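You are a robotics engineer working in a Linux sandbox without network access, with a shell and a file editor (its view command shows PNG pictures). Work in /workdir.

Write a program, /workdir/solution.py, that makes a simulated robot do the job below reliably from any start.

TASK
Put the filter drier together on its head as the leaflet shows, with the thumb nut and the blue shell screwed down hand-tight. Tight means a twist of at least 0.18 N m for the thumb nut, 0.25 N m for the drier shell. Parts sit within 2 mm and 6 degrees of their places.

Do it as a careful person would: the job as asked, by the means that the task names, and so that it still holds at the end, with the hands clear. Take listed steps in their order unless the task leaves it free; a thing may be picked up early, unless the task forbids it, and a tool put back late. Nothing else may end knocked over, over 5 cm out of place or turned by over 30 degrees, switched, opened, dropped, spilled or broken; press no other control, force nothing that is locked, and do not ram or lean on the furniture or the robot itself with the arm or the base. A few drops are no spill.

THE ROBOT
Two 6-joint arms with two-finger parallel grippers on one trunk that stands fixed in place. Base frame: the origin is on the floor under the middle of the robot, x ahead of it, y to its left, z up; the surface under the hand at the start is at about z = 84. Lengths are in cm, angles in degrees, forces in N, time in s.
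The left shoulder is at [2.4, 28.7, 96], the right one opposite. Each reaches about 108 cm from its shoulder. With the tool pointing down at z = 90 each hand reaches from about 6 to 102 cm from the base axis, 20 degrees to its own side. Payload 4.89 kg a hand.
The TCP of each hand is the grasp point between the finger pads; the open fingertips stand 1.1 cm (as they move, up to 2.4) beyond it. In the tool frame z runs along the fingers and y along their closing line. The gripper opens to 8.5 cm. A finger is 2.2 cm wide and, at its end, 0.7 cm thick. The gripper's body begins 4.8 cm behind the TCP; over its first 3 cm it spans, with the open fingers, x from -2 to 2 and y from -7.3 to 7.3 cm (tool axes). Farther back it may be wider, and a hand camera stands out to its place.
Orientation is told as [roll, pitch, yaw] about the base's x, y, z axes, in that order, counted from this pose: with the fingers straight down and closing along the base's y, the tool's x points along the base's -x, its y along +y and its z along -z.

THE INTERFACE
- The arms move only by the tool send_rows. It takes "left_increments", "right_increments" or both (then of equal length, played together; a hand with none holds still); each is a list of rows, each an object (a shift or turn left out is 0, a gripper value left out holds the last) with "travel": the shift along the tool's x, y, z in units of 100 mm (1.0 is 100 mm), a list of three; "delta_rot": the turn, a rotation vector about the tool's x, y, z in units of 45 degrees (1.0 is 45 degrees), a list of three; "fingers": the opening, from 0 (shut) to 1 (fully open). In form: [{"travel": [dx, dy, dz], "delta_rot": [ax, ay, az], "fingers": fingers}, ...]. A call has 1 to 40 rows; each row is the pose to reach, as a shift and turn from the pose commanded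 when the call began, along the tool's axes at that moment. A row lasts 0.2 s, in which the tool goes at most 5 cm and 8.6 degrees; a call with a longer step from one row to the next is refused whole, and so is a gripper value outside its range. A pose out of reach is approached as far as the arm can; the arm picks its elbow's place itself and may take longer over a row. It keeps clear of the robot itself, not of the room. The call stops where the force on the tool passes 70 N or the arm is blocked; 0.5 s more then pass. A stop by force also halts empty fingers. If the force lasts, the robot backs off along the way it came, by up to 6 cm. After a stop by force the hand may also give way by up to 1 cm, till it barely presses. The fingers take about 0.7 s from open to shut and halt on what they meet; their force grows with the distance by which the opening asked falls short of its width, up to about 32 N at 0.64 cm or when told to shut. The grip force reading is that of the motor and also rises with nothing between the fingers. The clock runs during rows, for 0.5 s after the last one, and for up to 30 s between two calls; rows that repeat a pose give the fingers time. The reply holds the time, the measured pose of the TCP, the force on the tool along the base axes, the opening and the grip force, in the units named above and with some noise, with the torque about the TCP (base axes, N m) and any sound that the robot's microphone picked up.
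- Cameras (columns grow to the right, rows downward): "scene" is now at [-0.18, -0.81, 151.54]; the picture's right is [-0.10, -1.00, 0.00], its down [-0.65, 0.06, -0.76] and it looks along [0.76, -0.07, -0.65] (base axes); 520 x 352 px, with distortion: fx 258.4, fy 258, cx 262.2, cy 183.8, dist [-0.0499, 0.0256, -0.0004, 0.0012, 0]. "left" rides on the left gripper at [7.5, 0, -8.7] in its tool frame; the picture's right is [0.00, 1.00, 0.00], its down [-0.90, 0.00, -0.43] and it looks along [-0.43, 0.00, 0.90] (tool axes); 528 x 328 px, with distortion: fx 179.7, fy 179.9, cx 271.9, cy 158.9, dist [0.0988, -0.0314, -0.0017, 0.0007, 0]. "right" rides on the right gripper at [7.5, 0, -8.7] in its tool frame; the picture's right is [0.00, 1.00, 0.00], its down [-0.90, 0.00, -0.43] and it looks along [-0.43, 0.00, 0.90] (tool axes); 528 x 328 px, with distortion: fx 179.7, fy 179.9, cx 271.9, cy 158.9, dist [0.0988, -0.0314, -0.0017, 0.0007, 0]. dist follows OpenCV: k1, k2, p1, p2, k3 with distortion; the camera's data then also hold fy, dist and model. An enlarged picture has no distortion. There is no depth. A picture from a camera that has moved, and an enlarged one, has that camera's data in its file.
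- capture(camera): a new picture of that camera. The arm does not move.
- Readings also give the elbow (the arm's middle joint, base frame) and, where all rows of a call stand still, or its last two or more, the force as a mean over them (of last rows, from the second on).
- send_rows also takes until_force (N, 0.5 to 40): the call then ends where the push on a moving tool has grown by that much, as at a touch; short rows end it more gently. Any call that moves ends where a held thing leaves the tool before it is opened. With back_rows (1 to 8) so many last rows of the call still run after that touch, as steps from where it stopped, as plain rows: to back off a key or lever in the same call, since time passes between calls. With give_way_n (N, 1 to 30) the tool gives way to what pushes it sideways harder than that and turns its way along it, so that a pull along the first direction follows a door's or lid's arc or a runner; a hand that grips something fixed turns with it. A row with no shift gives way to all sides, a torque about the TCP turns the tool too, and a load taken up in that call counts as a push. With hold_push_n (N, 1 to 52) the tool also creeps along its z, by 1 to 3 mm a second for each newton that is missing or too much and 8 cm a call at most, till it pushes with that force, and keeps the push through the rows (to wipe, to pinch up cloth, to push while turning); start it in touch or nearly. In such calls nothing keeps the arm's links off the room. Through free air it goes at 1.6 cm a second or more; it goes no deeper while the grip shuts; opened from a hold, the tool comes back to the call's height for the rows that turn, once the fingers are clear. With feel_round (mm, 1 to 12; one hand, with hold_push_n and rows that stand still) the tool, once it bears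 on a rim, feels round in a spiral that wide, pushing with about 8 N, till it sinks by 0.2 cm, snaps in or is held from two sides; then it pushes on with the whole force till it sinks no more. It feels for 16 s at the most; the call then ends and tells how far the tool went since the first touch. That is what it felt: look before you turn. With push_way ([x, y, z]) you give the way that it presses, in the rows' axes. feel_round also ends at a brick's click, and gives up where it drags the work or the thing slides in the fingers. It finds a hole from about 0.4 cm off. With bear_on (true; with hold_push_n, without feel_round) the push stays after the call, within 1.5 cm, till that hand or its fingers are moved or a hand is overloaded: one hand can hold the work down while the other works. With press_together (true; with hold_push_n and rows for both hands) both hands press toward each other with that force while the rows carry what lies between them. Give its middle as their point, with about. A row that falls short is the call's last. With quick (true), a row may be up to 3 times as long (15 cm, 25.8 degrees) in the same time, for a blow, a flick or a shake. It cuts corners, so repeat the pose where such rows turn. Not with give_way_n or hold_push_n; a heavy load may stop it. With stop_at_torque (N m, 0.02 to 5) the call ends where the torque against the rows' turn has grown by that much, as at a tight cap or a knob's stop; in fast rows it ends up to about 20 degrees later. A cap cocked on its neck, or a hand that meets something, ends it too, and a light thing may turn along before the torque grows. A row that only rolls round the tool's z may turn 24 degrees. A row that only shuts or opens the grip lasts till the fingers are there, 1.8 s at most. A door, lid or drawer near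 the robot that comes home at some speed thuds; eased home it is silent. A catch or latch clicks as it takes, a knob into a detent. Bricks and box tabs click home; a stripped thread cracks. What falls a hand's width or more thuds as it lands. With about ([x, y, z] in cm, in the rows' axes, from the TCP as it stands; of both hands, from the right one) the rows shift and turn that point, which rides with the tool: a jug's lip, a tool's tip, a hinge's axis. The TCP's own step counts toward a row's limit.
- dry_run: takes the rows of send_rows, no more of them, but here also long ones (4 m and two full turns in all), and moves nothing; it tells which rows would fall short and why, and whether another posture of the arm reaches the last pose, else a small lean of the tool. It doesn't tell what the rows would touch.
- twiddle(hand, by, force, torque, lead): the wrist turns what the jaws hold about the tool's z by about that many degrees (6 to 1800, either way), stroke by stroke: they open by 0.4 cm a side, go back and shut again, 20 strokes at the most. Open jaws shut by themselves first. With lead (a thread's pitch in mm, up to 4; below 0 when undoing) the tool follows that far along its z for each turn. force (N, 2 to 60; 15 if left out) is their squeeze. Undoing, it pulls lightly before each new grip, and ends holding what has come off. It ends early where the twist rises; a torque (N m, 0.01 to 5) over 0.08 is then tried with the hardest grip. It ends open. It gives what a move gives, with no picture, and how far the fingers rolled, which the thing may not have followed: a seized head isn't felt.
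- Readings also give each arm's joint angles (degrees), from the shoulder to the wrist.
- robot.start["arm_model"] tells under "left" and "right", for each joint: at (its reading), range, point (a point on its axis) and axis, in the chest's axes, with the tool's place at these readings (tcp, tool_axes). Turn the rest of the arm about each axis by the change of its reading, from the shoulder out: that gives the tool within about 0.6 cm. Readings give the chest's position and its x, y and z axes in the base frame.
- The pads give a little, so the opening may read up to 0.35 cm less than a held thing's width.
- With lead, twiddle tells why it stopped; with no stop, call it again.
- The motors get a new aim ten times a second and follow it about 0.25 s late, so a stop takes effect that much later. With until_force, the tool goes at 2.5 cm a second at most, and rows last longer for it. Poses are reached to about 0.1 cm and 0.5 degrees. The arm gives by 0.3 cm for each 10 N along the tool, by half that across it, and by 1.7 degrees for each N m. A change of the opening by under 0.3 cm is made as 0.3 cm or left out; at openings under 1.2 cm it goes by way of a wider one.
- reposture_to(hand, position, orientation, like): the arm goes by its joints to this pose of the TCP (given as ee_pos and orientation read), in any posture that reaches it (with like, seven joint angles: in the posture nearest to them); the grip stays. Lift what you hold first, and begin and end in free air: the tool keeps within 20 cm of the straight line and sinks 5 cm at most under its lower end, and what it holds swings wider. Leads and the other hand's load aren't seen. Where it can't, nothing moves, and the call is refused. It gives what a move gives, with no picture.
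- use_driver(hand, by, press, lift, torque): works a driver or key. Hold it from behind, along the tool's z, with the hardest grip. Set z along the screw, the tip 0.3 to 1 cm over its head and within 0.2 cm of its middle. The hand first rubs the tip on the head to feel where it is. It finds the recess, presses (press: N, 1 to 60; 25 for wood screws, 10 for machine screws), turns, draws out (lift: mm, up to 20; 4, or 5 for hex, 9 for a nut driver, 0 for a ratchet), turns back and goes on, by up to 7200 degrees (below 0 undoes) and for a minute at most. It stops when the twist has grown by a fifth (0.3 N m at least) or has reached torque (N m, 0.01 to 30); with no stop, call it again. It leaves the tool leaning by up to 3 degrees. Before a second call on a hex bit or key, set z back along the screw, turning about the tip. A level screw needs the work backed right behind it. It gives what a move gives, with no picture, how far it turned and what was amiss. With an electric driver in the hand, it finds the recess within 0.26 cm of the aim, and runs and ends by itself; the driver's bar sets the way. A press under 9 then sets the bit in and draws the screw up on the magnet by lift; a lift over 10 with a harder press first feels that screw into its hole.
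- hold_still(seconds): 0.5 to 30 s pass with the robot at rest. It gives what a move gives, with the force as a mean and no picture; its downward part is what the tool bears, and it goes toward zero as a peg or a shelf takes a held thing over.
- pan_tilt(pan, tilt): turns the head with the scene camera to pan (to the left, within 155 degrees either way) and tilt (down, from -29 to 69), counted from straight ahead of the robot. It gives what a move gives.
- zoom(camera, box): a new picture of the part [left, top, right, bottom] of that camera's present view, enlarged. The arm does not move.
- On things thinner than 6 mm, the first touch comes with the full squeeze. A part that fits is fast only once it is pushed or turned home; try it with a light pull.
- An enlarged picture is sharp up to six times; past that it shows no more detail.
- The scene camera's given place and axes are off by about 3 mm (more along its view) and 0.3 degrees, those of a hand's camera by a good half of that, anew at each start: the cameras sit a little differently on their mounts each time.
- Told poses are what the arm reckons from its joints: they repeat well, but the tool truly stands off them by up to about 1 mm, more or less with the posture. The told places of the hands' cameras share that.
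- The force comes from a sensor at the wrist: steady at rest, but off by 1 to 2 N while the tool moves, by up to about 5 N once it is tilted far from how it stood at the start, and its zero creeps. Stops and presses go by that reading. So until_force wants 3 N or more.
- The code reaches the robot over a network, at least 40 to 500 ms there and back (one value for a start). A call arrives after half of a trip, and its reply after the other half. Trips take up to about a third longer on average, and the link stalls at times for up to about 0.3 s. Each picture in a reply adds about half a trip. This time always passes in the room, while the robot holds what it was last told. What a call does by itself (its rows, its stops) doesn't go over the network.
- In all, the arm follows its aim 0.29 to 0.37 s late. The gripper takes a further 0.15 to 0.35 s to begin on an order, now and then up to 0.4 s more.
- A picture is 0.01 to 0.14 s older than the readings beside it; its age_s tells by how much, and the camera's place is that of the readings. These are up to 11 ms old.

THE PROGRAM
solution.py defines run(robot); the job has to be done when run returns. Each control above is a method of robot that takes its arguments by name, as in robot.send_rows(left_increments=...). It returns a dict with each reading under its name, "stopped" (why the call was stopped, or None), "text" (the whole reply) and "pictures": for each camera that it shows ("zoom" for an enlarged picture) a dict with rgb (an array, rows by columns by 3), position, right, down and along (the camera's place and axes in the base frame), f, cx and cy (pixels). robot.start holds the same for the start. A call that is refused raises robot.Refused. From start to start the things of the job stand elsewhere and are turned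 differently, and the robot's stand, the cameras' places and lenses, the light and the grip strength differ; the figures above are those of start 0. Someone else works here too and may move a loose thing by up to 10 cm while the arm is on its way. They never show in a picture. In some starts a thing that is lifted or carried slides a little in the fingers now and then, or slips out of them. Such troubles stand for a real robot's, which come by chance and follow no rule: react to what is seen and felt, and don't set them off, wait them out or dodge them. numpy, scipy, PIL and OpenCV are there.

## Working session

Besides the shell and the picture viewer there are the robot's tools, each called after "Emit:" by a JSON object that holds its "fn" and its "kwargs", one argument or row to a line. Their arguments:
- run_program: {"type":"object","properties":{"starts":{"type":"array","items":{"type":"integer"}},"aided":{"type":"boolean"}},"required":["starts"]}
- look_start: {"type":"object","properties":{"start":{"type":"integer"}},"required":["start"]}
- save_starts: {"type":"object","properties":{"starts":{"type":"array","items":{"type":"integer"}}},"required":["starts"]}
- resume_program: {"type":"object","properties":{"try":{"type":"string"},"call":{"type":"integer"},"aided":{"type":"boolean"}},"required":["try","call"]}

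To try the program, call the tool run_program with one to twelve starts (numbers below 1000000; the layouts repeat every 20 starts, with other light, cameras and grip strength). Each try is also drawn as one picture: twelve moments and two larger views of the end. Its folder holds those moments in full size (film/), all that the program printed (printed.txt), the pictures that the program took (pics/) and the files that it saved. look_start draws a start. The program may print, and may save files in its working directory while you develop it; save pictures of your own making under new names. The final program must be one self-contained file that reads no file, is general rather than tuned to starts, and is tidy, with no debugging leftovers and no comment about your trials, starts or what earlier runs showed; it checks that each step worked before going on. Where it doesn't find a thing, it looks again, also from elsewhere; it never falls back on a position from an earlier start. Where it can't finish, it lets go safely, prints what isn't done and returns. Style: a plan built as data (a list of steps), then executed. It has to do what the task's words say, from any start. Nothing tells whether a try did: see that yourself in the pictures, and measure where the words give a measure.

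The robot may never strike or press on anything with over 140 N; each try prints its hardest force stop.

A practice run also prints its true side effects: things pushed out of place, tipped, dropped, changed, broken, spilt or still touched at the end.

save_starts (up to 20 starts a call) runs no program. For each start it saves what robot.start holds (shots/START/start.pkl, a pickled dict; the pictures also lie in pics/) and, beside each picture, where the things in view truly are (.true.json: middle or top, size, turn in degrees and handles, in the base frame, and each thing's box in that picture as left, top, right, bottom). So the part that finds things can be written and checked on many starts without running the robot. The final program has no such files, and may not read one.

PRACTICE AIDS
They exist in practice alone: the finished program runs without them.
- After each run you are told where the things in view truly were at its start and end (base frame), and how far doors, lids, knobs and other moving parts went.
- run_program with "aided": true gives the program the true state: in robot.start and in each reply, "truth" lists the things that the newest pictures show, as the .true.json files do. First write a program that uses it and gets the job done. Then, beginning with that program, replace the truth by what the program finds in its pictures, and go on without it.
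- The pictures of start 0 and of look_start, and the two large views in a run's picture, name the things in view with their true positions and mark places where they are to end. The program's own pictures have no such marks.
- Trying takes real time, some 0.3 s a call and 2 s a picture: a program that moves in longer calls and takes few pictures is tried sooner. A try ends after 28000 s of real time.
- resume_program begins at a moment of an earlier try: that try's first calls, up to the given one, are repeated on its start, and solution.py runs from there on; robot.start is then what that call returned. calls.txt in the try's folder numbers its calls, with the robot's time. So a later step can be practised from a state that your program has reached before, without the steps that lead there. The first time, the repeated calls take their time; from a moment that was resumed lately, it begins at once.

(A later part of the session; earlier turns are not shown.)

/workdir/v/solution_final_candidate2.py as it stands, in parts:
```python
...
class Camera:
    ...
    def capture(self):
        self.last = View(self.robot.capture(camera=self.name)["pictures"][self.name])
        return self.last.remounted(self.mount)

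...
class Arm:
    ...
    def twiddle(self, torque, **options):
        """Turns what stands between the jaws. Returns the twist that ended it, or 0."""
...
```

Emit:
{"fn": "resume_program", "kwargs": {
  "try": "031_start52",
  "call": 212,
  "aided": true
}}

```text
start 52: the program ran to its end; ended at 866 s after 121 calls; force stops 0; side effects: fd nut is still touched; picture: runs/033_start52/film.png
truly, at the start (base frame, cm): sealing ring middle [65.8, 10.3, 85.7], turned -93.0 degrees; strainer middle [59.4, 1.9, 84.6], turned 47.0 degrees; desiccant core middle [87.4, 2.3, 87.0], turned -163.0 degrees; thumb nut middle [62.0, -5.2, 84.7], turned -177.0 degrees; drier shell middle [75.9, 11.8, 86.9], turned 67.0 degrees; vice jaw middle [56.0, 36.0, 91.0], slid to 0.0 (shut 0.0, open 8.0); vice screw bar middle [48.5, 36.0, 88.6], turned to 0.0 degrees (shut 0.0, open 200.0)
truly, at the end (base frame, cm): sealing ring middle [75.0, -3.1, 87.8], turned -83.0 degrees; strainer middle [75.0, -3.0, 89.6], turned 117.0 degrees; desiccant core middle [74.9, -3.0, 93.2], turned -178.0 degrees; thumb nut middle [75.0, -3.0, 96.9], turned -162.0 degrees; drier shell middle [75.9, 11.8, 86.9], turned 67.0 degrees; leaflet middle [106.5, -2.9, 97.3], turned -87.0 degrees; vice screw bar middle [48.5, 36.0, 88.6], turned to 0.0 degrees (shut 0.0, open 200.0); vice jaw middle [56.0, 36.0, 91.0], slid to 0.0 (shut 0.0, open 8.0); left carton flap middle [91.3, -42.5, 108.1], turned to 100.0 degrees (shut 0.0, open 190.0)
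truly, parts that move: vice jaw slides from 0 (shut) to 80 (open) mm: 0 at the start, 0 to 0 on the way, 0 at the end; vice screw bar turns from 0 (shut) to 200 (open) degrees: 0 at the start, 0 to 0 on the way, 0 at the end; left carton flap turns from 0 (shut) to 190 (open) degrees: 100 at the start, 100 to 100 on the way, 100 at the end
02] F [0.0, -0.3, 0.4] op 2.59 g 20.8 yaw -119.7 [(-163.0, 96.8)]
-3 M [0.05, -0.05, -0.08] F [-0.1, -0.6, 0.5] op 2.59 g 21.0 yaw -116.8 [(-163.0, 96.9)]
-6 M [0.04, 0.06, 0.0] F [0.7, -0.4, 0.2] op 2.59 g 20.1 yaw -113.8 [(-163.0, 96.9)]
-9 M [0.03, 0.01, 0.01] F [0.2, -0.3, 0.3] op 2.56 g 21.0 yaw -110.7 [(-163.0, 96.9)]
-12 M [0.01, -0.1, -0.03] F [0.0, -0.7, 0.2] op 2.56 g 20.6 yaw -107.6 [(-163.0, 96.9)]
-15 M [0.0, 0.11, -0.04] F [0.2, -0.2, 0.7] op 2.56 g 20.4 yaw -104.8 [(-162.0, 96.9)]
-18 M [0.03, 0.07, -0.05] F [0.9, -0.2, 0.1] op 2.56 g 21.0 yaw -101.9 [(-162.0, 96.9)]
-21 M [0.03, 0.0, -0.1] F [-0.6, -0.5, 1.0] op 2.59 g 21.0 yaw -98.8 [(-162.0, 96.9)]
-24 M [0.02, 0.13, -0.03] F [-0.2, -0.2, 0.9] op 2.59 g 20.2 yaw -95.8 [(-162.0, 96.9)]
-27 M [0.07, 0.01, -0.07] F [0.9, -0.1, 0.5] op 2.59 g 21.1 yaw -92.7 [(-161.0, 96.9)]
-30 M [0.03, -0.08, -0.04] F [0.1, -0.2, 0.2] op 2.59 g 20.1 yaw -89.8 [(-161.0, 96.9)]
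-33 M [0.0, 0.15, 0.0] F [0.6, -0.2, 0.4] op 2.56 g 20.7 yaw -86.7 [(-161.0, 96.9)]
-36 M [0.01, 0.08, -0.08] F [0.5, -0.1, 0.4] op 2.56 g 20.6 yaw -83.9 [(-161.0, 96.9)]
-39 M [0.06, -0.07, -0.07] F [1.1, -0.3, 0.0] op 2.56 g 20.7 yaw -80.9 [(-161.0, 96.9)]
-42 M [0.08, -0.04, -0.09] F [-0.1, -0.7, 1.0] op 2.56 g 20.6 yaw -77.7 [(-160.0, 96.9)]
+4 M [0.04, 0.11, 0.05] F [1.0, 0.0, 0.2] op 2.56 g 20.6 yaw -81.6 [(-160.0, 96.9)]
+8 M [0.02, 0.06, 0.08] F [0.0, -0.2, 0.9] op 2.56 g 20.8 yaw -85.3 [(-160.0, 96.9)]
+12 M [0.0, 0.12, 0.07] F [0.1, -0.3, 1.4] op 2.59 g 20.8 yaw -89.6 [(-161.0, 96.9)]
+16 M [0.04, 0.1, 0.07] F [0.2, -0.4, 0.7] op 2.59 g 20.0 yaw -93.4 [(-161.0, 96.9)]
+20 M [0.03, 0.11, 0.01] F [0.7, -0.1, 0.3] op 2.59 g 21.4 yaw -97.6 [(-161.0, 96.9)]
+24 M [0.0, 0.1, 0.02] F [-0.5, -0.4, 0.2] op 2.56 g 20.7 yaw -101.5 [(-161.0, 96.9)]
+28 M [0.06, 0.01, 0.09] F [0.1, -0.4, 0.4] op 2.56 g 21.3 yaw -105.5 [(-161.0, 96.9)]
+32 M [0.08, 0.11, 0.08] F [0.5, -0.3, 0.1] op 2.56 g 20.1 yaw -109.4 [(-161.0, 96.9)]
+36 M [0.02, 0.04, 0.08] F [-0.3, -0.4, 0.2] op 2.59 g 21.0 yaw -113.3 [(-161.0, 96.9)]
+40 M [-0.04, -0.01, 0.05] F [-0.2, -0.1, 0.2] op 2.59 g 21.3 yaw -117.5 [(-162.0, 96.9)]
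+44 M [0.06, -0.06, -0.01] F [0.1, -0.6, 0.2] op 2.59 g 20.3 yaw -121.5 [(-162.0, 96.9)]
+48 M [0.02, 0.11, -0.01] F [0.0, -0.9, 0.1] op 2.56 g 21.3 yaw -125.5 [(-162.0, 96.9)]
+52 M [0.16, 0.08, 0.04] F [0.7, -0.7, 0.2] op 2.56 g 20.7 yaw -129.4 [(-162.0, 96.9)]
+56 M [0.0, -0.04, 0.08] F [0.5, -0.7, 0.1] op 2.56 g 20.7 yaw -133.4 [(-162.0, 96.9)]
```

```bash
cd /workdir && head -c 3000 runs/033_start52/printed.txt; for s in 47 50; do grep -n twiddle runs/031_start$s/calls.txt; done; grep -h "twiddle" runs/028_start*/detail.txt | cut -c1-220 | head -30
```

```text
free M [0.03, -0.02, -0.01] F [0.0, -0.2, 0.2] op 3.87 g 0.0 yaw -87.7 [(-162.0, 96.9)]
time: 733.1
left_ee_pos: [36.04, 49.96, 119.98]
left_orientation: [-0.2, -0.2, 0.1]
left_wrist_force: [0.6, -0.9, -0.4]
left_mean force: [0.48, -0.95, -0.41]
left_moment: [0.14, 0.07, 0.01]
left_opening: 8.51
left_grip_force: 0.1
left_joint angles: [-40.6, -27.7, 0.0, 102.1, 74.4, 89.7, -40.5]
left_elbow: [-8.61, 28.59, 133.6]
right_ee_pos: [74.98, -3.01, 98.84]
right_orientation: [0.3, 0.8, -87.7]
right_wrist_force: [0.0, -0.2, 0.2]
right_mean force: [0.07, -0.13, 0.2]
right_moment: [0.03, -0.02, -0.01]
right_opening: 3.87
right_grip_force: 0.0
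right_joint angles: [19.5, 42.8, 0.0, 53.5, 96.8, 89.4, 107.2]
right_elbow: [32.99, -31.69, 127.21]
chest position: [0.01, 0.0, 96.0]
chest axes: [[1.0, 0.0, 0.0], [0.0, 1.0, 0.0], [0.0, 0.0, 1.0]]
head pan, tilt: [-2.1, 41.7]
free M [0.04, -0.01, -0.01] F [0.0, -0.2, 0.2] op 3.87 g 0.1 yaw -87.7 [(-162.0, 96.9)]
shut M [0.02, -0.02, 0.0] F [-0.3, -0.2, 0.8] op 2.56 g 21.6 yaw -87.7 [(-162.0, 96.9)]
+4 M [0.07, -0.01, 0.07] F [-0.1, -0.4, 0.9] op 2.59 g 21.0 yaw -91.4 [(-162.0, 96.9)]
+8 M [0.03, -0.05, 0.03] F [-0.2, -0.3, 1.1] op 2.59 g 20.9 yaw -95.6 [(-162.0, 96.9)]
+12 M [-0.02, 0.13, -0.01] F [0.4, 0.1, 0.3] op 2.59 g 21.1 yaw -99.6 [(-162.0, 96.9)]
+16 M [0.03, -0.05, 0.05] F [0.5, 0.0, 0.1] op 2.56 g 21.2 yaw -103.6 [(-162.0, 96.9)]
+20 M [-0.01, -0.04, 0.08] F [0.2, -0.3, 0.2] op 2.56 g 21.0 yaw -107.5 [(-163.0, 96.9)]
+24 M [0.05, 0.01, 0.11] F [0.1, -0.6, 0.8] op 2.56 g 20.6 yaw -111.3 [(-163.0, 96.9)]
+28 M [0.07, 0.0, 0.07] F [0.4, -0.8, 0.3] op 2.59 g 20.9 yaw -115.5 [(-163.0, 96.8)]
+32 M [-0.02, -0.01, 0.04] F [0.1, -0.4, 0.3] op 2.59 g 20.5 yaw -119.7 [(-163.0, 96.8)]
open M [0.04, 0.02, -0.02] F [0.4, -0.4, 0.1] op 3.81 g 0.1 yaw -119.7 [(-163.0, 96.8)]
shut M [-0.01, 0.0, -0.02] F [0.0, -0.3, 0.4] op 2.59 g 20.8 yaw -119.7 [(-163.0, 96.8)]
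-3 M [0.05, -0.05, -0.08] F [-0.1, -0.6, 0.5] op 2.59 g 21.0 yaw -116.8 [(-163.0, 96.9)]
-6 M [0.04, 0.06, 0.0] F [0.7, -0.4, 0.2] op 2.59 g 20.1 yaw -113.8 [(-163.0, 96.9)]
-9 M [0.03, 0.01, 0.01] F [0.2, -0.3, 0.3] op 2.56 g 21.0 yaw -110.7 [(-163.0, 96.9)]
-12 M [0.01, -0.1, -0.03] F [0.0, -0.7, 0.2] op 2.56 g 20.6 yaw -107.6 [(-163.0, 96.9)]
-15 M [0.0, 0.11, -0.04] F [0.2, -0.2, 0.7] op 2.56 g 20.4 yaw -104.8 [(-162.0, 96.9)]
-18 M [0.03, 0.07, -0.05] F [0.9, -0.2, 0.1] op 2.56 g 21.0 yaw -101.9 [(-162.0, 96.9)]
-21 M [0.03, 0.0, -0.1] F [-0.6, -0.5, 1.0] op 2.59 g 21.0 yaw -98.8 [(-162.0, 96.9)]
-24 M [0.02, 0.13, -0.03] F [-0.2, -0.2, 0.9] op 2.59 g 20.2 yaw -95.8 [(-162.0, 96.9)]
-27 M [0.07, 0.01, -0.07] F [0.9, -0.1, 0.5] op 2.59 g 21.1 yaw -92.7 [(-161.0, 96.9)]
-30 M [0.03, -0.08, -0.04] F [0.1, -0.2, 0.2] op 2.59 g 20.1 yaw -89.8 [(-161.0, 96.9)]
-33 M [0.0, 0.15, 0.0] F [0.6, -0.2, 0.4] op 2.56 g 20.7 yaw -86.7 [(-161.0, 96.9)]
-36 M [0.01, 0.08, -0.08] F [0.5, -0.1, 0.4] op 2.56 g 20.6 yaw -83.9 [(-161.0, 96.9)]
-39 M [0.06, -0.07, -0.07] F [1.1, -0.184:184 429.6 s twiddle
185:185 492.6 s twiddle
186:186 527.9 s twiddle
236:236 684.1 s twiddle
237:237 707.8 s twiddle
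183:183 443.3 s twiddle
184:184 506.2 s twiddle
185:185 555.0 s twiddle
234:234 713.1 s twiddle
235:235 736.2 s twiddle
      [212 t=485] twiddle:  fingers rolled: 1060.0 strokes: 7
      [213 t=550] twiddle:  fingers rolled: 900.0 strokes: 6
      [214 t=586] twiddle: the twist at the wrist rose to the torque asked for fingers rolled: 186.0 strokes: 4
      [264 t=739] twiddle:  fingers rolled: 1060.0 strokes: 7
      [265 t=761] twiddle: the twist at the wrist rose to the torque asked for fingers rolled: 18.0 strokes: 2
      [291 t=737] twiddle:  fingers rolled: 1060.0 strokes: 7
      [292 t=801] twiddle:  fingers rolled: 900.0 strokes: 6
      [293 t=878] twiddle:  fingers rolled: 596.0 strokes: 8
      [294 t=885] twiddle:  fingers rolled: 36.0 strokes: 1
      [295 t=903] twiddle:  fingers rolled: 60.0 strokes: 2
      [296 t=922] twiddle:  fingers rolled: 60.0 strokes: 3
      [297 t=947] twiddle: the twist at the wrist rose to the torque asked for fingers rolled: 35.0 strokes: 2
      [415 t=1301] twiddle:  fingers rolled: 1040.0 strokes: 7
      [416 t=1325] twiddle: the twist at the wrist rose to the torque asked for fingers rolled: 44.0 strokes: 2
      [196 t=480] twiddle:  fingers rolled: 1070.0 strokes: 7
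      [197 t=544] twiddle:  fingers rolled: 900.0 strokes: 6
      [198 t=616] twiddle: the twist at the wrist rose to the torque asked for fingers rolled: 452.0 strokes: 8
      [249 t=790] twiddle:  fingers rolled: 1070.0 strokes: 7
      [250 t=829] twiddle:  fingers rolled: 190.0 strokes: 4
      [251 t=843] twiddle: the twist at the wrist rose to the torque asked for fingers rolled: 0.0 strokes: 2
      [176 t=382] twiddle:  fingers rolled: 1050.0 strokes: 7
      [177 t=447] twiddle:  fingers rolled: 900.0 strokes: 6
      [178 t=482] twiddle: the twist at the wrist rose to the torque asked for fingers rolled: 181.0 strokes: 4
      [223 t=624] twiddle:  fingers rolled: 1060.0 strokes: 7
      [224 t=647] twiddle: the twist at the wrist rose to the torque asked for fingers rolled: 18.0 strokes: 2
      [232 t=547] twiddle:  fingers rolled: 1040.0 strokes: 7
      [233 t=610] twiddle:  fingers rolled: 900.0 strokes: 6
      [234 t=647] twiddle: the twist at the wrist rose to the torque asked for fingers rolled: 267.0 strokes: 4
      [281 t=792] twiddle:  fingers rolled: 1040.0 strokes: 7
      [282 t=815] twiddle: the twist at the wrist rose to the torque asked for fingers rolled: 39.0 strokes: 2
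```

```bash
cd /workdir && cat > solution.py <<'E'
import numpy as np
def run(robot):
    s=robot.start
    hand=min(('left','right'),key=lambda h:s[h+'_ee_pos'][2])
    def yaw():
        t=robot.capture(camera=hand)['truth'];t=t if isinstance(t,list) else t['things']
        return [(x['yaw'],x['centre'][2]) for x in t if x['name']=='thumb nut']
    def tw(**k):
        r=robot.twiddle(hand=hand,**k)
        print(*k.values(),'|',(r['stopped'] or '')[:70],'|',r.get('fingers rolled'),r.get('strokes'),yaw())
    r=robot.send_rows(**{hand+'_increments':[{'fingers':0}]});print('grip',r[hand+'_grip_force'],yaw())
    tw(by=-100,force=60,lead=-1.25)
    tw(by=500,torque=.05,lead=1.25)
    for t in (.06,.08,.1,.12,.14,.16,.18,.2,.22,.25,.28,.31): tw(by=60,torque=t,force=60,lead=1.25)
E
```

```text
(no output)
```

Emit:
{"fn": "resume_program", "kwargs": {
  "try": "031_start47",
  "call": 186,
  "aided": true
}}

```text
start 47: the program ran to its end; ended at 737 s after 30 calls; force stops 0; side effects: none; picture: runs/034_start47/film.png
truly, at the start (base frame, cm): sealing ring middle [60.2, 16.3, 85.7], turned -89.0 degrees; strainer middle [75.0, 25.1, 84.6], turned 11.0 degrees; desiccant core middle [57.2, 2.2, 87.0], turned -94.0 degrees; thumb nut middle [69.1, 11.3, 84.7], turned -122.0 degrees; drier shell middle [58.8, -8.7, 86.9], turned -104.0 degrees; vice jaw middle [51.0, 41.0, 91.0], slid to 0.0 (shut 0.0, open 8.0); vice screw bar middle [43.5, 41.0, 88.6], turned to 0.0 degrees (shut 0.0, open 200.0)
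truly, at the end (base frame, cm): sealing ring middle [70.0, 1.9, 87.8], turned -90.0 degrees; strainer middle [70.0, 2.0, 89.6], turned 12.0 degrees; desiccant core middle [70.0, 1.9, 93.2], turned -65.0 degrees; thumb nut middle [70.0, 2.0, 96.8], turned -50.0 degrees; drier shell middle [58.8, -8.7, 86.9], turned -104.0 degrees; leaflet middle [95.2, 0.2, 97.3], turned -72.0 degrees; left carton flap middle [86.3, -37.5, 108.1], turned to 100.0 degrees (shut 0.0, open 190.0); vice jaw middle [51.0, 41.0, 91.0], slid to 0.0 (shut 0.0, open 8.0)
truly, parts that move: vice jaw slides from 0 (shut) to 80 (open) mm: 0 at the start, 0 to 0 on the way, 0 at the end; vice screw bar turns from 0 (shut) to 200 (open) degrees: 0 at the start, 0 to 0 on the way, 0 at the end; left carton flap turns from 0 (shut) to 190 (open) degrees: 100 at the start, 100 to 100 on the way, 100 at the end
grip 29.2 [(-47.0, 96.9)]
-100 60 -1.25 |  | -100.0 3 [(51.0, 96.9)]
500 0.05 1.25 | the twist at the wrist rose to the torque asked for | 83.0 3 [(-49.0, 96.8)]
60 0.06 60 1.25 | the twist at the wrist rose to the torque asked for | 0.0 2 [(-49.0, 96.8)]
60 0.08 60 1.25 | the twist at the wrist rose to the torque asked for | 0.0 2 [(-48.0, 96.8)]
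60 0.1 60 1.25 | the twist at the wrist rose to the torque asked for | 0.0 2 [(-48.0, 96.8)]
60 0.12 60 1.25 | the twist at the wrist rose to the torque asked for | 0.0 2 [(-48.0, 96.8)]
60 0.14 60 1.25 | the twist at the wrist rose to the torque asked for | 0.0 2 [(-48.0, 96.8)]
60 0.16 60 1.25 | the twist at the wrist rose to the torque asked for | 0.0 2 [(-48.0, 96.8)]
60 0.18 60 1.25 | the twist at the wrist rose to the torque asked for | 0.0 2 [(-49.0, 96.8)]
60 0.2 60 1.25 | the twist at the wrist rose to the torque asked for | 0.0 2 [(-49.0, 96.8)]
60 0.22 60 1.25 |  | 60.0 3 [(-49.0, 96.8)]
60 0.25 60 1.25 | the twist at the wrist rose to the torque asked for | 9.0 2 [(-49.0, 96.8)]
60 0.28 60 1.25 | the twist at the wrist rose to the torque asked for | 16.0 2 [(-50.0, 96.8)]
60 0.31 60 1.25 |  | 60.0 2 [(-50.0, 96.8)]
```

Emit:
{"fn": "resume_program", "kwargs": {
  "try": "031_start52",
  "call": 212,
  "aided": true
}}

```text
start 52: the program ran to its end; ended at 973 s after 30 calls; force stops 0; side effects: none; picture: runs/035_start52/film.png
truly, at the start (base frame, cm): sealing ring middle [65.8, 10.3, 85.7], turned -93.0 degrees; strainer middle [59.4, 1.9, 84.6], turned 47.0 degrees; desiccant core middle [87.4, 2.3, 87.0], turned -163.0 degrees; thumb nut middle [62.0, -5.2, 84.7], turned -177.0 degrees; drier shell middle [75.9, 11.8, 86.9], turned 67.0 degrees; vice jaw middle [56.0, 36.0, 91.0], slid to 0.0 (shut 0.0, open 8.0); vice screw bar middle [48.5, 36.0, 88.6], turned to 0.0 degrees (shut 0.0, open 200.0)
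truly, at the end (base frame, cm): sealing ring middle [75.0, -3.1, 87.8], turned -83.0 degrees; strainer middle [75.0, -3.0, 89.6], turned 117.0 degrees; desiccant core middle [74.9, -3.0, 93.2], turned -178.0 degrees; thumb nut middle [75.0, -3.0, 96.8], turned -173.0 degrees; drier shell middle [75.9, 11.8, 86.9], turned 67.0 degrees; leaflet middle [106.5, -2.9, 97.3], turned -87.0 degrees; vice screw bar middle [48.5, 36.0, 88.6], turned to 0.0 degrees (shut 0.0, open 200.0); vice jaw middle [56.0, 36.0, 91.0], slid to 0.0 (shut 0.0, open 8.0); left carton flap middle [91.3, -42.5, 108.1], turned to 100.0 degrees (shut 0.0, open 190.0)
truly, parts that move: vice jaw slides from 0 (shut) to 80 (open) mm: 0 at the start, 0 to 0 on the way, 0 at the end; vice screw bar turns from 0 (shut) to 200 (open) degrees: 0 at the start, 0 to 0 on the way, 0 at the end; left carton flap turns from 0 (shut) to 190 (open) degrees: 100 at the start, 100 to 100 on the way, 100 at the end
grip 20.9 [(-162.0, 96.9)]
-100 60 -1.25 |  | -100.0 3 [(-161.0, 96.9)]
500 0.05 1.25 | the twist at the wrist rose to the torque asked for | 0.0 2 [(-161.0, 96.9)]
60 0.06 60 1.25 | the twist at the wrist rose to the torque asked for | 0.0 2 [(-161.0, 96.9)]
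60 0.08 60 1.25 | the twist at the wrist rose to the torque asked for | 0.0 2 [(-161.0, 96.9)]
60 0.1 60 1.25 | the twist at the wrist rose to the torque asked for | 0.0 2 [(-161.0, 96.9)]
60 0.12 60 1.25 | the twist at the wrist rose to the torque asked for | 0.0 2 [(-161.0, 96.9)]
60 0.14 60 1.25 | the twist at the wrist rose to the torque asked for | 0.0 2 [(-161.0, 96.9)]
60 0.16 60 1.25 | the twist at the wrist rose to the torque asked for | 19.0 2 [(-161.0, 96.9)]
60 0.18 60 1.25 |  | 60.0 3 [(-161.0, 96.9)]
60 0.2 60 1.25 |  | 60.0 3 [(-161.0, 96.9)]
60 0.22 60 1.25 |  | 60.0 3 [(-162.0, 96.9)]
60 0.25 60 1.25 |  | 60.0 2 [(-168.0, 96.8)]
60 0.28 60 1.25 |  | 60.0 2 [(-171.0, 96.8)]
60 0.31 60 1.25 |  | 60.0 2 [(-173.0, 96.8)]
```

```bash
cd /workdir
cat > solution.py <<'E'
import numpy as np
def run(robot):
    s=robot.start
    hand=min(('left','right'),key=lambda h:s[h+'_ee_pos'][2])
    def rows(r,**k): return robot.send_rows(**{hand+'_increments':r},**k)
    def yaw():
        t=robot.capture(camera=hand)['truth'];t=t if isinstance(t,list) else t['things']
        return [x['yaw'] for x in t if x['name']=='thumb nut']
    def slow(t,step,n):
        r0=rows([{'fingers':0}]);a0=r0[hand+'_orientation'][2]
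        r=rows([{'delta_rot':[0,0,step*(i+1)/45]} for i in range(n)],stop_at_torque=t)
        d=(a0-r[hand+'_orientation'][2]+180)%360-180
        print(t,step,'turned %.1f'%d,bool(r['stopped']),'Mz',r[hand+'_moment'][2],yaw())
        rows([{'fingers':.45}]);m=int(abs(d)/15)+1
        rows([{'delta_rot':[0,0,-d*(i+1)/m/45]} for i in range(m)])
        return r['stopped']
    print(yaw())
    for k in range(8):
        if slow(.04,1.5,40): break
    for t in (.04,.06,.08,.1,.12,.14,.16,.18,.2,.22,.25,.28): slow(t,1,25)
E
```

```text
(no output)
```

Emit:
{"fn": "resume_program", "kwargs": {
  "try": "031_start47",
  "call": 185,
  "aided": true
}}

```text
start 47: the program ran to its end; ended at 616 s after 76 calls; force stops 0; side effects: none; picture: runs/036_start47/film.png
truly, at the start (base frame, cm): sealing ring middle [60.2, 16.3, 85.7], turned -89.0 degrees; strainer middle [75.0, 25.1, 84.6], turned 11.0 degrees; desiccant core middle [57.2, 2.2, 87.0], turned -94.0 degrees; thumb nut middle [69.1, 11.3, 84.7], turned -122.0 degrees; drier shell middle [58.8, -8.7, 86.9], turned -104.0 degrees; vice jaw middle [51.0, 41.0, 91.0], slid to 0.0 (shut 0.0, open 8.0); vice screw bar middle [43.5, 41.0, 88.6], turned to 0.0 degrees (shut 0.0, open 200.0)
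truly, at the end (base frame, cm): sealing ring middle [70.0, 1.9, 87.8], turned -90.0 degrees; strainer middle [70.0, 2.0, 89.6], turned 12.0 degrees; desiccant core middle [70.0, 1.9, 93.2], turned -65.0 degrees; thumb nut middle [70.0, 2.0, 96.9], turned -47.0 degrees; drier shell middle [58.8, -8.7, 86.9], turned -104.0 degrees; leaflet middle [95.2, 0.2, 97.3], turned -72.0 degrees; left carton flap middle [86.3, -37.5, 108.1], turned to 100.0 degrees (shut 0.0, open 190.0); vice jaw middle [51.0, 41.0, 91.0], slid to 0.0 (shut 0.0, open 8.0)
truly, parts that move: vice jaw slides from 0 (shut) to 80 (open) mm: 0 at the start, 0 to 0 on the way, 0 at the end; vice screw bar turns from 0 (shut) to 200 (open) degrees: 0 at the start, 0 to 0 on the way, 0 at the end; left carton flap turns from 0 (shut) to 190 (open) degrees: 100 at the start, 100 to 100 on the way, 100 at the end
[157.0]
0.04 1.5 turned 27.0 False Mz 0.01 [130.0]
0.04 1.5 turned 27.3 False Mz 0.04 [103.0]
0.04 1.5 turned 11.1 True Mz -0.02 [92.0]
0.04 1 turned 25.1 False Mz 0.03 [66.0]
0.06 1 turned 24.8 False Mz 0.04 [42.0]
0.08 1 turned 25.2 False Mz 0.03 [16.0]
0.1 1 turned 25.1 False Mz 0.04 [-8.0]
0.12 1 turned 25.1 False Mz 0.04 [-33.0]
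0.14 1 turned 9.2 True Mz -0.11 [-42.0]
0.16 1 turned 1.0 True Mz -0.09 [-43.0]
0.18 1 turned 0.8 True Mz -0.12 [-44.0]
0.2 1 turned 0.9 True Mz -0.14 [-45.0]
0.22 1 turned 0.9 True Mz -0.16 [-46.0]
0.25 1 turned 1.2 True Mz -0.14 [-46.0]
0.28 1 turned 4.7 True Mz -0.05 [-47.0]
```

Emit:
{"fn": "resume_program", "kwargs": {
  "try": "031_start52",
  "call": 205,
  "aided": true
}}

```text
start 52: the program ran to its end; ended at 692 s after 66 calls; force stops 0; side effects: none; picture: runs/037_start52/film.png
truly, at the start (base frame, cm): sealing ring middle [65.8, 10.3, 85.7], turned -93.0 degrees; strainer middle [59.4, 1.9, 84.6], turned 47.0 degrees; desiccant core middle [87.4, 2.3, 87.0], turned -163.0 degrees; thumb nut middle [62.0, -5.2, 84.7], turned -177.0 degrees; drier shell middle [75.9, 11.8, 86.9], turned 67.0 degrees; vice jaw middle [56.0, 36.0, 91.0], slid to 0.0 (shut 0.0, open 8.0); vice screw bar middle [48.5, 36.0, 88.6], turned to 0.0 degrees (shut 0.0, open 200.0)
truly, at the end (base frame, cm): sealing ring middle [75.0, -3.1, 87.8], turned -83.0 degrees; strainer middle [75.0, -3.0, 89.6], turned 117.0 degrees; desiccant core middle [74.9, -3.0, 93.2], turned -179.0 degrees; thumb nut middle [75.0, -3.0, 96.9], turned -161.0 degrees; drier shell middle [75.9, 11.8, 86.9], turned 67.0 degrees; leaflet middle [106.5, -2.9, 97.3], turned -87.0 degrees; vice screw bar middle [48.5, 36.0, 88.6], turned to 0.0 degrees (shut 0.0, open 200.0); vice jaw middle [56.0, 36.0, 91.0], slid to 0.0 (shut 0.0, open 8.0); left carton flap middle [91.3, -42.5, 108.1], turned to 100.0 degrees (shut 0.0, open 190.0)
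truly, parts that move: vice jaw slides from 0 (shut) to 80 (open) mm: 0 at the start, 0 to 0 on the way, 0 at the end; vice screw bar turns from 0 (shut) to 200 (open) degrees: 0 at the start, 0 to 0 on the way, 0 at the end; left carton flap turns from 0 (shut) to 190 (open) degrees: 100 at the start, 100 to 100 on the way, 100 at the end
[20.0]
0.04 1.5 turned 4.5 True Mz -0.04 [15.0]
0.04 1 turned 11.5 True Mz -0.04 [4.0]
0.06 1 turned 24.9 False Mz 0.01 [-21.0]
0.08 1 turned 25.1 False Mz 0.02 [-47.0]
0.1 1 turned 25.0 False Mz 0.02 [-72.0]
0.12 1 turned 24.7 False Mz 0.01 [-97.0]
0.14 1 turned 25.3 False Mz -0.01 [-122.0]
0.16 1 turned 24.9 False Mz 0.0 [-146.0]
0.18 1 turned 17.3 True Mz -0.11 [-157.0]
0.2 1 turned 24.7 False Mz 0.15 [-159.0]
0.22 1 turned 24.9 False Mz 0.17 [-160.0]
0.25 1 turned 24.6 False Mz 0.22 [-161.0]
0.28 1 turned 24.6 False Mz 0.11 [-161.0]
```

```bash
cd /workdir
cat > solution.py <<'E'
import numpy as np
def run(robot):
    s=robot.start
    hand=min(('left','right'),key=lambda h:s[h+'_ee_pos'][2])
    def rows(r,**k): return robot.send_rows(**{hand+'_increments':r},**k)
    def yaw():
        t=robot.capture(camera=hand)['truth'];t=t if isinstance(t,list) else t['things']
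        return [x['yaw'] for x in t if x['name'] in('thumb nut','desiccant core','strainer')]
    def tw(**k):
        r=robot.twiddle(hand=hand,**k)
        print(*k.values(),'|',(r['stopped'] or '')[:50],'|',r.get('fingers rolled'),r.get('strokes'),r[hand+'_ee_pos'],r[hand+'_orientation'],yaw())
    print(yaw())
    for k in range(4): tw(by=60,torque=.27,force=60)
    for k in range(3):
        rows([{'travel':[0,0,.005]}]*2);print('0.5 mm lower')
        for k in range(2): tw(by=60,torque=.27,force=60)
    rows([{'travel':[0,0,-.035]}]*2);print('3.5 mm higher')
    for k in range(2): tw(by=60,torque=.27,force=60)
E
```

```text
(no output)
```

Emit:
{"fn": "resume_program", "kwargs": {
  "try": "031_start52",
  "call": 212,
  "aided": true
}}

```text
start 52: the program ran to its end; ended at 939 s after 29 calls; force stops 0; side effects: none; picture: runs/038_start52/film.png
truly, at the start (base frame, cm): sealing ring middle [65.8, 10.3, 85.7], turned -93.0 degrees; strainer middle [59.4, 1.9, 84.6], turned 47.0 degrees; desiccant core middle [87.4, 2.3, 87.0], turned -163.0 degrees; thumb nut middle [62.0, -5.2, 84.7], turned -177.0 degrees; drier shell middle [75.9, 11.8, 86.9], turned 67.0 degrees; vice jaw middle [56.0, 36.0, 91.0], slid to 0.0 (shut 0.0, open 8.0); vice screw bar middle [48.5, 36.0, 88.6], turned to 0.0 degrees (shut 0.0, open 200.0)
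truly, at the end (base frame, cm): sealing ring middle [75.0, -3.1, 87.8], turned -83.0 degrees; strainer middle [75.0, -3.0, 89.6], turned 116.0 degrees; desiccant core middle [75.0, -3.0, 93.2], turned -179.0 degrees; thumb nut middle [75.0, -3.0, 96.8], turned -177.0 degrees; drier shell middle [75.9, 11.8, 86.9], turned 67.0 degrees; leaflet middle [106.5, -2.9, 97.3], turned -87.0 degrees; vice screw bar middle [48.5, 36.0, 88.6], turned to 0.0 degrees (shut 0.0, open 200.0); vice jaw middle [56.0, 36.0, 91.0], slid to 0.0 (shut 0.0, open 8.0); left carton flap middle [91.3, -42.5, 108.1], turned to 100.0 degrees (shut 0.0, open 190.0)
truly, parts that move: vice jaw slides from 0 (shut) to 80 (open) mm: 0 at the start, 0 to 0 on the way, 0 at the end; vice screw bar turns from 0 (shut) to 200 (open) degrees: 0 at the start, 0 to 0 on the way, 0 at the end; left carton flap turns from 0 (shut) to 190 (open) degrees: 100 at the start, 100 to 100 on the way, 100 at the end
[117.0, -178.0, -162.0]
60 0.27 60 |  | 60.0 2 [74.97, -3.03, 98.85] [0.5, 0.7, -86.2] [117.0, -178.0, -162.0]
60 0.27 60 |  | 60.0 2 [74.97, -3.01, 98.85] [0.5, 0.6, -85.0] [117.0, -178.0, -163.0]
60 0.27 60 |  | 60.0 2 [74.97, -3.02, 98.87] [0.7, 0.9, -83.6] [117.0, -178.0, -163.0]
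60 0.27 60 |  | 60.0 2 [74.97, -3.05, 98.87] [0.6, 1.2, -82.1] [117.0, -179.0, -163.0]
0.5 mm lower
60 0.27 60 |  | 60.0 2 [74.97, -3.0, 98.62] [0.9, 1.1, -80.8] [117.0, -179.0, -167.0]
60 0.27 60 |  | 60.0 2 [74.97, -3.02, 98.61] [1.0, 1.3, -79.7] [117.0, -179.0, -171.0]
0.5 mm lower
60 0.27 60 |  | 60.0 2 [74.94, -2.94, 98.61] [1.1, 0.9, -78.3] [117.0, -179.0, -173.0]
60 0.27 60 |  | 60.0 2 [74.94, -2.99, 98.63] [1.0, 0.8, -77.1] [117.0, -179.0, -175.0]
0.5 mm lower
60 0.27 60 |  | 60.0 2 [74.98, -3.04, 98.63] [1.1, 0.6, -76.1] [117.0, -179.0, -176.0]
60 0.27 60 |  | 60.0 1 [74.95, -3.07, 98.61] [0.1, 1.4, -135.9] [117.0, -179.0, -177.0]
3.5 mm higher
60 0.27 60 |  | 60.0 1 [74.93, -3.03, 98.99] [0.2, 1.5, -134.7] [116.0, -179.0, -177.0]
60 0.27 60 |  | 60.0 1 [74.95, -3.02, 98.98] [0.1, 1.7, -133.6] [116.0, -179.0, -177.0]
```

```bash
cd /workdir && cat > solution.py <<'E'
import numpy as np
def run(robot):
    s=robot.start
    hand=min(('left','right'),key=lambda h:s[h+'_ee_pos'][2])
    def rows(r,**k):
        r=robot.send_rows(**{hand+'_increments':r},**k);print('   rows',r[hand+'_ee_pos'],r[hand+'_wrist_force'],r[hand+'_opening'],r[hand+'_grip_force'],(r['stopped'] or '')[:30]);return r
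    def yaw():
        t=robot.capture(camera=hand)['truth'];t=t if isinstance(t,list) else t['things']
        return [x['yaw'] for x in t if x['name']=='thumb nut']
    def slow(t=.3,step=2,n=20):
        r0=rows([{'fingers':0}]);a0=r0[hand+'_orientation'][2]
        r=rows([{'delta_rot':[0,0,step*(i+1)/45]} for i in range(n)],stop_at_torque=t)
        d=(a0-r[hand+'_orientation'][2]+180)%360-180
        print('turned %.1f'%d,bool(r['stopped']),'Mz',r[hand+'_moment'][2],yaw())
        robot.send_rows(**{hand+'_increments':[{'fingers':.45}]});m=int(abs(d)/15)+1
        robot.send_rows(**{hand+'_increments':[{'delta_rot':[0,0,-d*(i+1)/m/45]} for i in range(m)]})
    rows([{'travel':[0,0,0]}]*2)
    for k in range(7):
        slow();rows([{'travel':[0,0,.008]}]*2)
E
```

```text
(no output)
```

Emit:
{"fn": "resume_program", "kwargs": {
  "try": "031_start52",
  "call": 212,
  "aided": true
}}

```text
start 52: the program ran to its end; ended at 825 s after 43 calls; force stops 0; side effects: fd core is still touched; picture: runs/039_start52/film.png
truly, at the start (base frame, cm): sealing ring middle [65.8, 10.3, 85.7], turned -93.0 degrees; strainer middle [59.4, 1.9, 84.6], turned 47.0 degrees; desiccant core middle [87.4, 2.3, 87.0], turned -163.0 degrees; thumb nut middle [62.0, -5.2, 84.7], turned -177.0 degrees; drier shell middle [75.9, 11.8, 86.9], turned 67.0 degrees; vice jaw middle [56.0, 36.0, 91.0], slid to 0.0 (shut 0.0, open 8.0); vice screw bar middle [48.5, 36.0, 88.6], turned to 0.0 degrees (shut 0.0, open 200.0)
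truly, at the end (base frame, cm): sealing ring middle [75.0, -3.1, 87.8], turned -83.0 degrees; strainer middle [75.1, -3.0, 89.6], turned 116.0 degrees; desiccant core middle [75.0, -3.0, 93.2], turned -180.0 degrees; thumb nut middle [75.0, -3.0, 96.8], turned -171.0 degrees; drier shell middle [75.9, 11.8, 86.9], turned 67.0 degrees; leaflet middle [106.5, -2.9, 97.3], turned -87.0 degrees; vice screw bar middle [48.5, 36.0, 88.6], turned to 0.0 degrees (shut 0.0, open 200.0); vice jaw middle [56.0, 36.0, 91.0], slid to 0.0 (shut 0.0, open 8.0); left carton flap middle [91.3, -42.5, 108.1], turned to 100.0 degrees (shut 0.0, open 190.0)
truly, parts that move: vice jaw slides from 0 (shut) to 80 (open) mm: 0 at the start, 0 to 0 on the way, 0 at the end; vice screw bar turns from 0 (shut) to 200 (open) degrees: 0 at the start, 0 to 0 on the way, 0 at the end; left carton flap turns from 0 (shut) to 190 (open) degrees: 100 at the start, 100 to 100 on the way, 100 at the end
   rows [74.98, -3.01, 98.84] [0.0, -0.1, 0.4] 3.87 0.0 
   rows [74.98, -3.01, 98.84] [0.0, 0.1, 0.9] 2.56 20.5 
   rows [75.0, -2.99, 98.82] [0.7, -0.4, 0.3] 2.56 21.3 
turned 39.8 False Mz 0.05 [-163.0]
   rows [74.99, -2.98, 98.7] [0.5, -0.4, 0.2] 3.87 0.0 
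   rows [74.98, -2.98, 98.71] [-0.5, -0.5, 0.3] 2.56 20.9 
   rows [75.01, -3.0, 98.63] [-0.3, -0.2, -0.2] 2.56 20.9 
turned 39.7 False Mz 0.01 [-163.0]
   rows [75.02, -2.98, 98.63] [0.1, -0.4, 0.2] 3.84 0.1 
   rows [74.99, -2.98, 98.64] [-1.0, -0.3, 0.5] 2.56 20.2 
   rows [75.03, -2.98, 98.63] [0.3, -0.5, 0.1] 2.56 20.6 
turned 39.9 False Mz 0.08 [-164.0]
   rows [75.03, -2.98, 98.61] [0.0, -0.2, 0.0] 3.84 0.0 
   rows [74.99, -2.98, 98.61] [-2.0, -0.4, 0.0] 2.56 20.5 
   rows [75.02, -2.98, 98.58] [0.4, -0.5, 0.6] 2.59 20.8 
turned 39.7 False Mz 0.08 [-170.0]
   rows [75.02, -2.99, 98.56] [0.2, -0.5, 0.3] 3.87 0.1 
   rows [74.99, -2.99, 98.59] [0.0, -0.2, 2.5] 2.56 20.6 
   rows [74.94, -3.03, 98.55] [0.5, -0.6, 3.0] 2.59 21.0 
turned 39.7 False Mz 0.09 [-170.0]
   rows [74.96, -3.05, 98.43] [0.4, -0.4, 1.1] 3.87 0.0 
   rows [74.99, -3.04, 98.6] [0.6, -0.5, 3.4] 2.56 20.9 
   rows [74.97, -3.04, 98.58] [0.2, -0.7, 4.0] 2.59 20.9 
turned 39.8 False Mz 0.11 [-171.0]
   rows [74.92, -3.05, 98.43] [-0.1, -0.9, 2.4] 3.87 0.1 
   rows [74.98, -3.01, 98.6] [0.8, -0.2, 6.0] 2.56 20.6 
   rows [74.98, -3.02, 98.59] [0.1, -0.4, 4.7] 2.59 21.1 
turned 39.6 False Mz 0.1 [-171.0]
   rows [74.99, -3.03, 98.42] [0.4, -1.0, 2.6] 3.9 0.5
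```

```bash
cd /workdir && cat > solution.py <<'E'
import numpy as np
def run(robot):
    s=robot.start
    hand=min(('left','right'),key=lambda h:s[h+'_ee_pos'][2])
    def rows(r,**k): return robot.send_rows(**{hand+'_increments':r},**k)
    def yaw():
        t=robot.capture(camera=hand)['truth'];t=t if isinstance(t,list) else t['things']
        return [x['yaw'] for x in t if x['name']=='thumb nut'][0]
    def slow(t,step=3,n=20):
        r0=rows([{'fingers':0}]);a0=r0[hand+'_orientation'][2]
        r=rows([{'delta_rot':[0,0,step*(i+1)/45]} for i in range(n)],stop_at_torque=t)
        d=(a0-r[hand+'_orientation'][2]+180)%360-180
        out='%.2f:%s(%.0f) z%.2f F%.1f'%(t,'YES' if r['stopped'] else 'no',d,r[hand+'_ee_pos'][2],r[hand+'_wrist_force'][2])
        rows([{'fingers':.45}]);m=int(abs(d)/15)+1
        r=rows([{'delta_rot':[0,0,-d*(i+1)/m/45]} for i in range(m)])
        return out
    def goto(z):
        for k in range(2):
            r=rows([{'travel':[0,0,0]}]);rows([{'travel':[0,0,(r[hand+'_ee_pos'][2]-z)/10]}]*2)
    for z in (99.3,98.95,98.72,98.56,98.95):
        goto(z);print(z,' '.join(slow(t) for t in (.17,.19,.21,.23,.25)),yaw())
E
```

```text
(no output)
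```

Emit:
{"fn": "resume_program", "kwargs": {
  "try": "031_start52",
  "call": 212,
  "aided": true
}}

```text
start 52: the program ran to its end; ended at 965 s after 125 calls; force stops 0; side effects: none; picture: runs/040_start52/film.png
truly, at the start (base frame, cm): sealing ring middle [65.8, 10.3, 85.7], turned -93.0 degrees; strainer middle [59.4, 1.9, 84.6], turned 47.0 degrees; desiccant core middle [87.4, 2.3, 87.0], turned -163.0 degrees; thumb nut middle [62.0, -5.2, 84.7], turned -177.0 degrees; drier shell middle [75.9, 11.8, 86.9], turned 67.0 degrees; vice jaw middle [56.0, 36.0, 91.0], slid to 0.0 (shut 0.0, open 8.0); vice screw bar middle [48.5, 36.0, 88.6], turned to 0.0 degrees (shut 0.0, open 200.0)
truly, at the end (base frame, cm): sealing ring middle [75.0, -3.1, 87.8], turned -83.0 degrees; strainer middle [75.0, -3.0, 89.6], turned 116.0 degrees; desiccant core middle [75.0, -3.0, 93.2], turned 180.0 degrees; thumb nut middle [75.0, -3.0, 96.8], turned -171.0 degrees; drier shell middle [75.9, 11.8, 86.9], turned 67.0 degrees; leaflet middle [106.5, -2.9, 97.3], turned -87.0 degrees; vice screw bar middle [48.5, 36.0, 88.6], turned to 0.0 degrees (shut 0.0, open 200.0); vice jaw middle [56.0, 36.0, 91.0], slid to 0.0 (shut 0.0, open 8.0); left carton flap middle [91.3, -42.5, 108.1], turned to 100.0 degrees (shut 0.0, open 190.0)
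truly, parts that move: vice jaw slides from 0 (shut) to 80 (open) mm: 0 at the start, 0 to 0 on the way, 0 at the end; vice screw bar turns from 0 (shut) to 200 (open) degrees: 0 at the start, 0 to 0 on the way, 0 at the end; left carton flap turns from 0 (shut) to 190 (open) degrees: 100 at the start, 100 to 100 on the way, 100 at the end
99.3 0.17:YES(1) z99.31 F0.1 0.19:YES(21) z99.32 F-0.2 0.21:no(60) z99.34 F0.2 0.23:no(60) z99.36 F0.1 0.25:no(60) z99.35 F0.2 -164.0
98.95 0.17:YES(2) z98.95 F0.2 0.19:YES(3) z98.96 F0.6 0.21:no(60) z98.94 F0.1 0.23:no(60) z98.97 F0.3 0.25:no(60) z98.97 F0.3 -165.0
98.72 0.17:YES(3) z98.77 F0.3 0.19:YES(5) z98.77 F0.4 0.21:YES(26) z98.76 F0.4 0.23:YES(26) z98.76 F0.3 0.25:YES(27) z98.67 F0.6 -166.0
98.56 0.17:YES(7) z98.57 F0.7 0.19:YES(10) z98.57 F0.5 0.21:YES(12) z98.57 F0.2 0.23:no(60) z98.57 F0.2 0.25:no(60) z98.58 F0.1 -171.0
98.95 0.17:YES(11) z98.98 F-0.1 0.19:YES(32) z98.98 F0.1 0.21:YES(34) z98.99 F0.3 0.23:YES(35) z98.97 F0.2 0.25:no(60) z98.98 F0.3 -171.0
```

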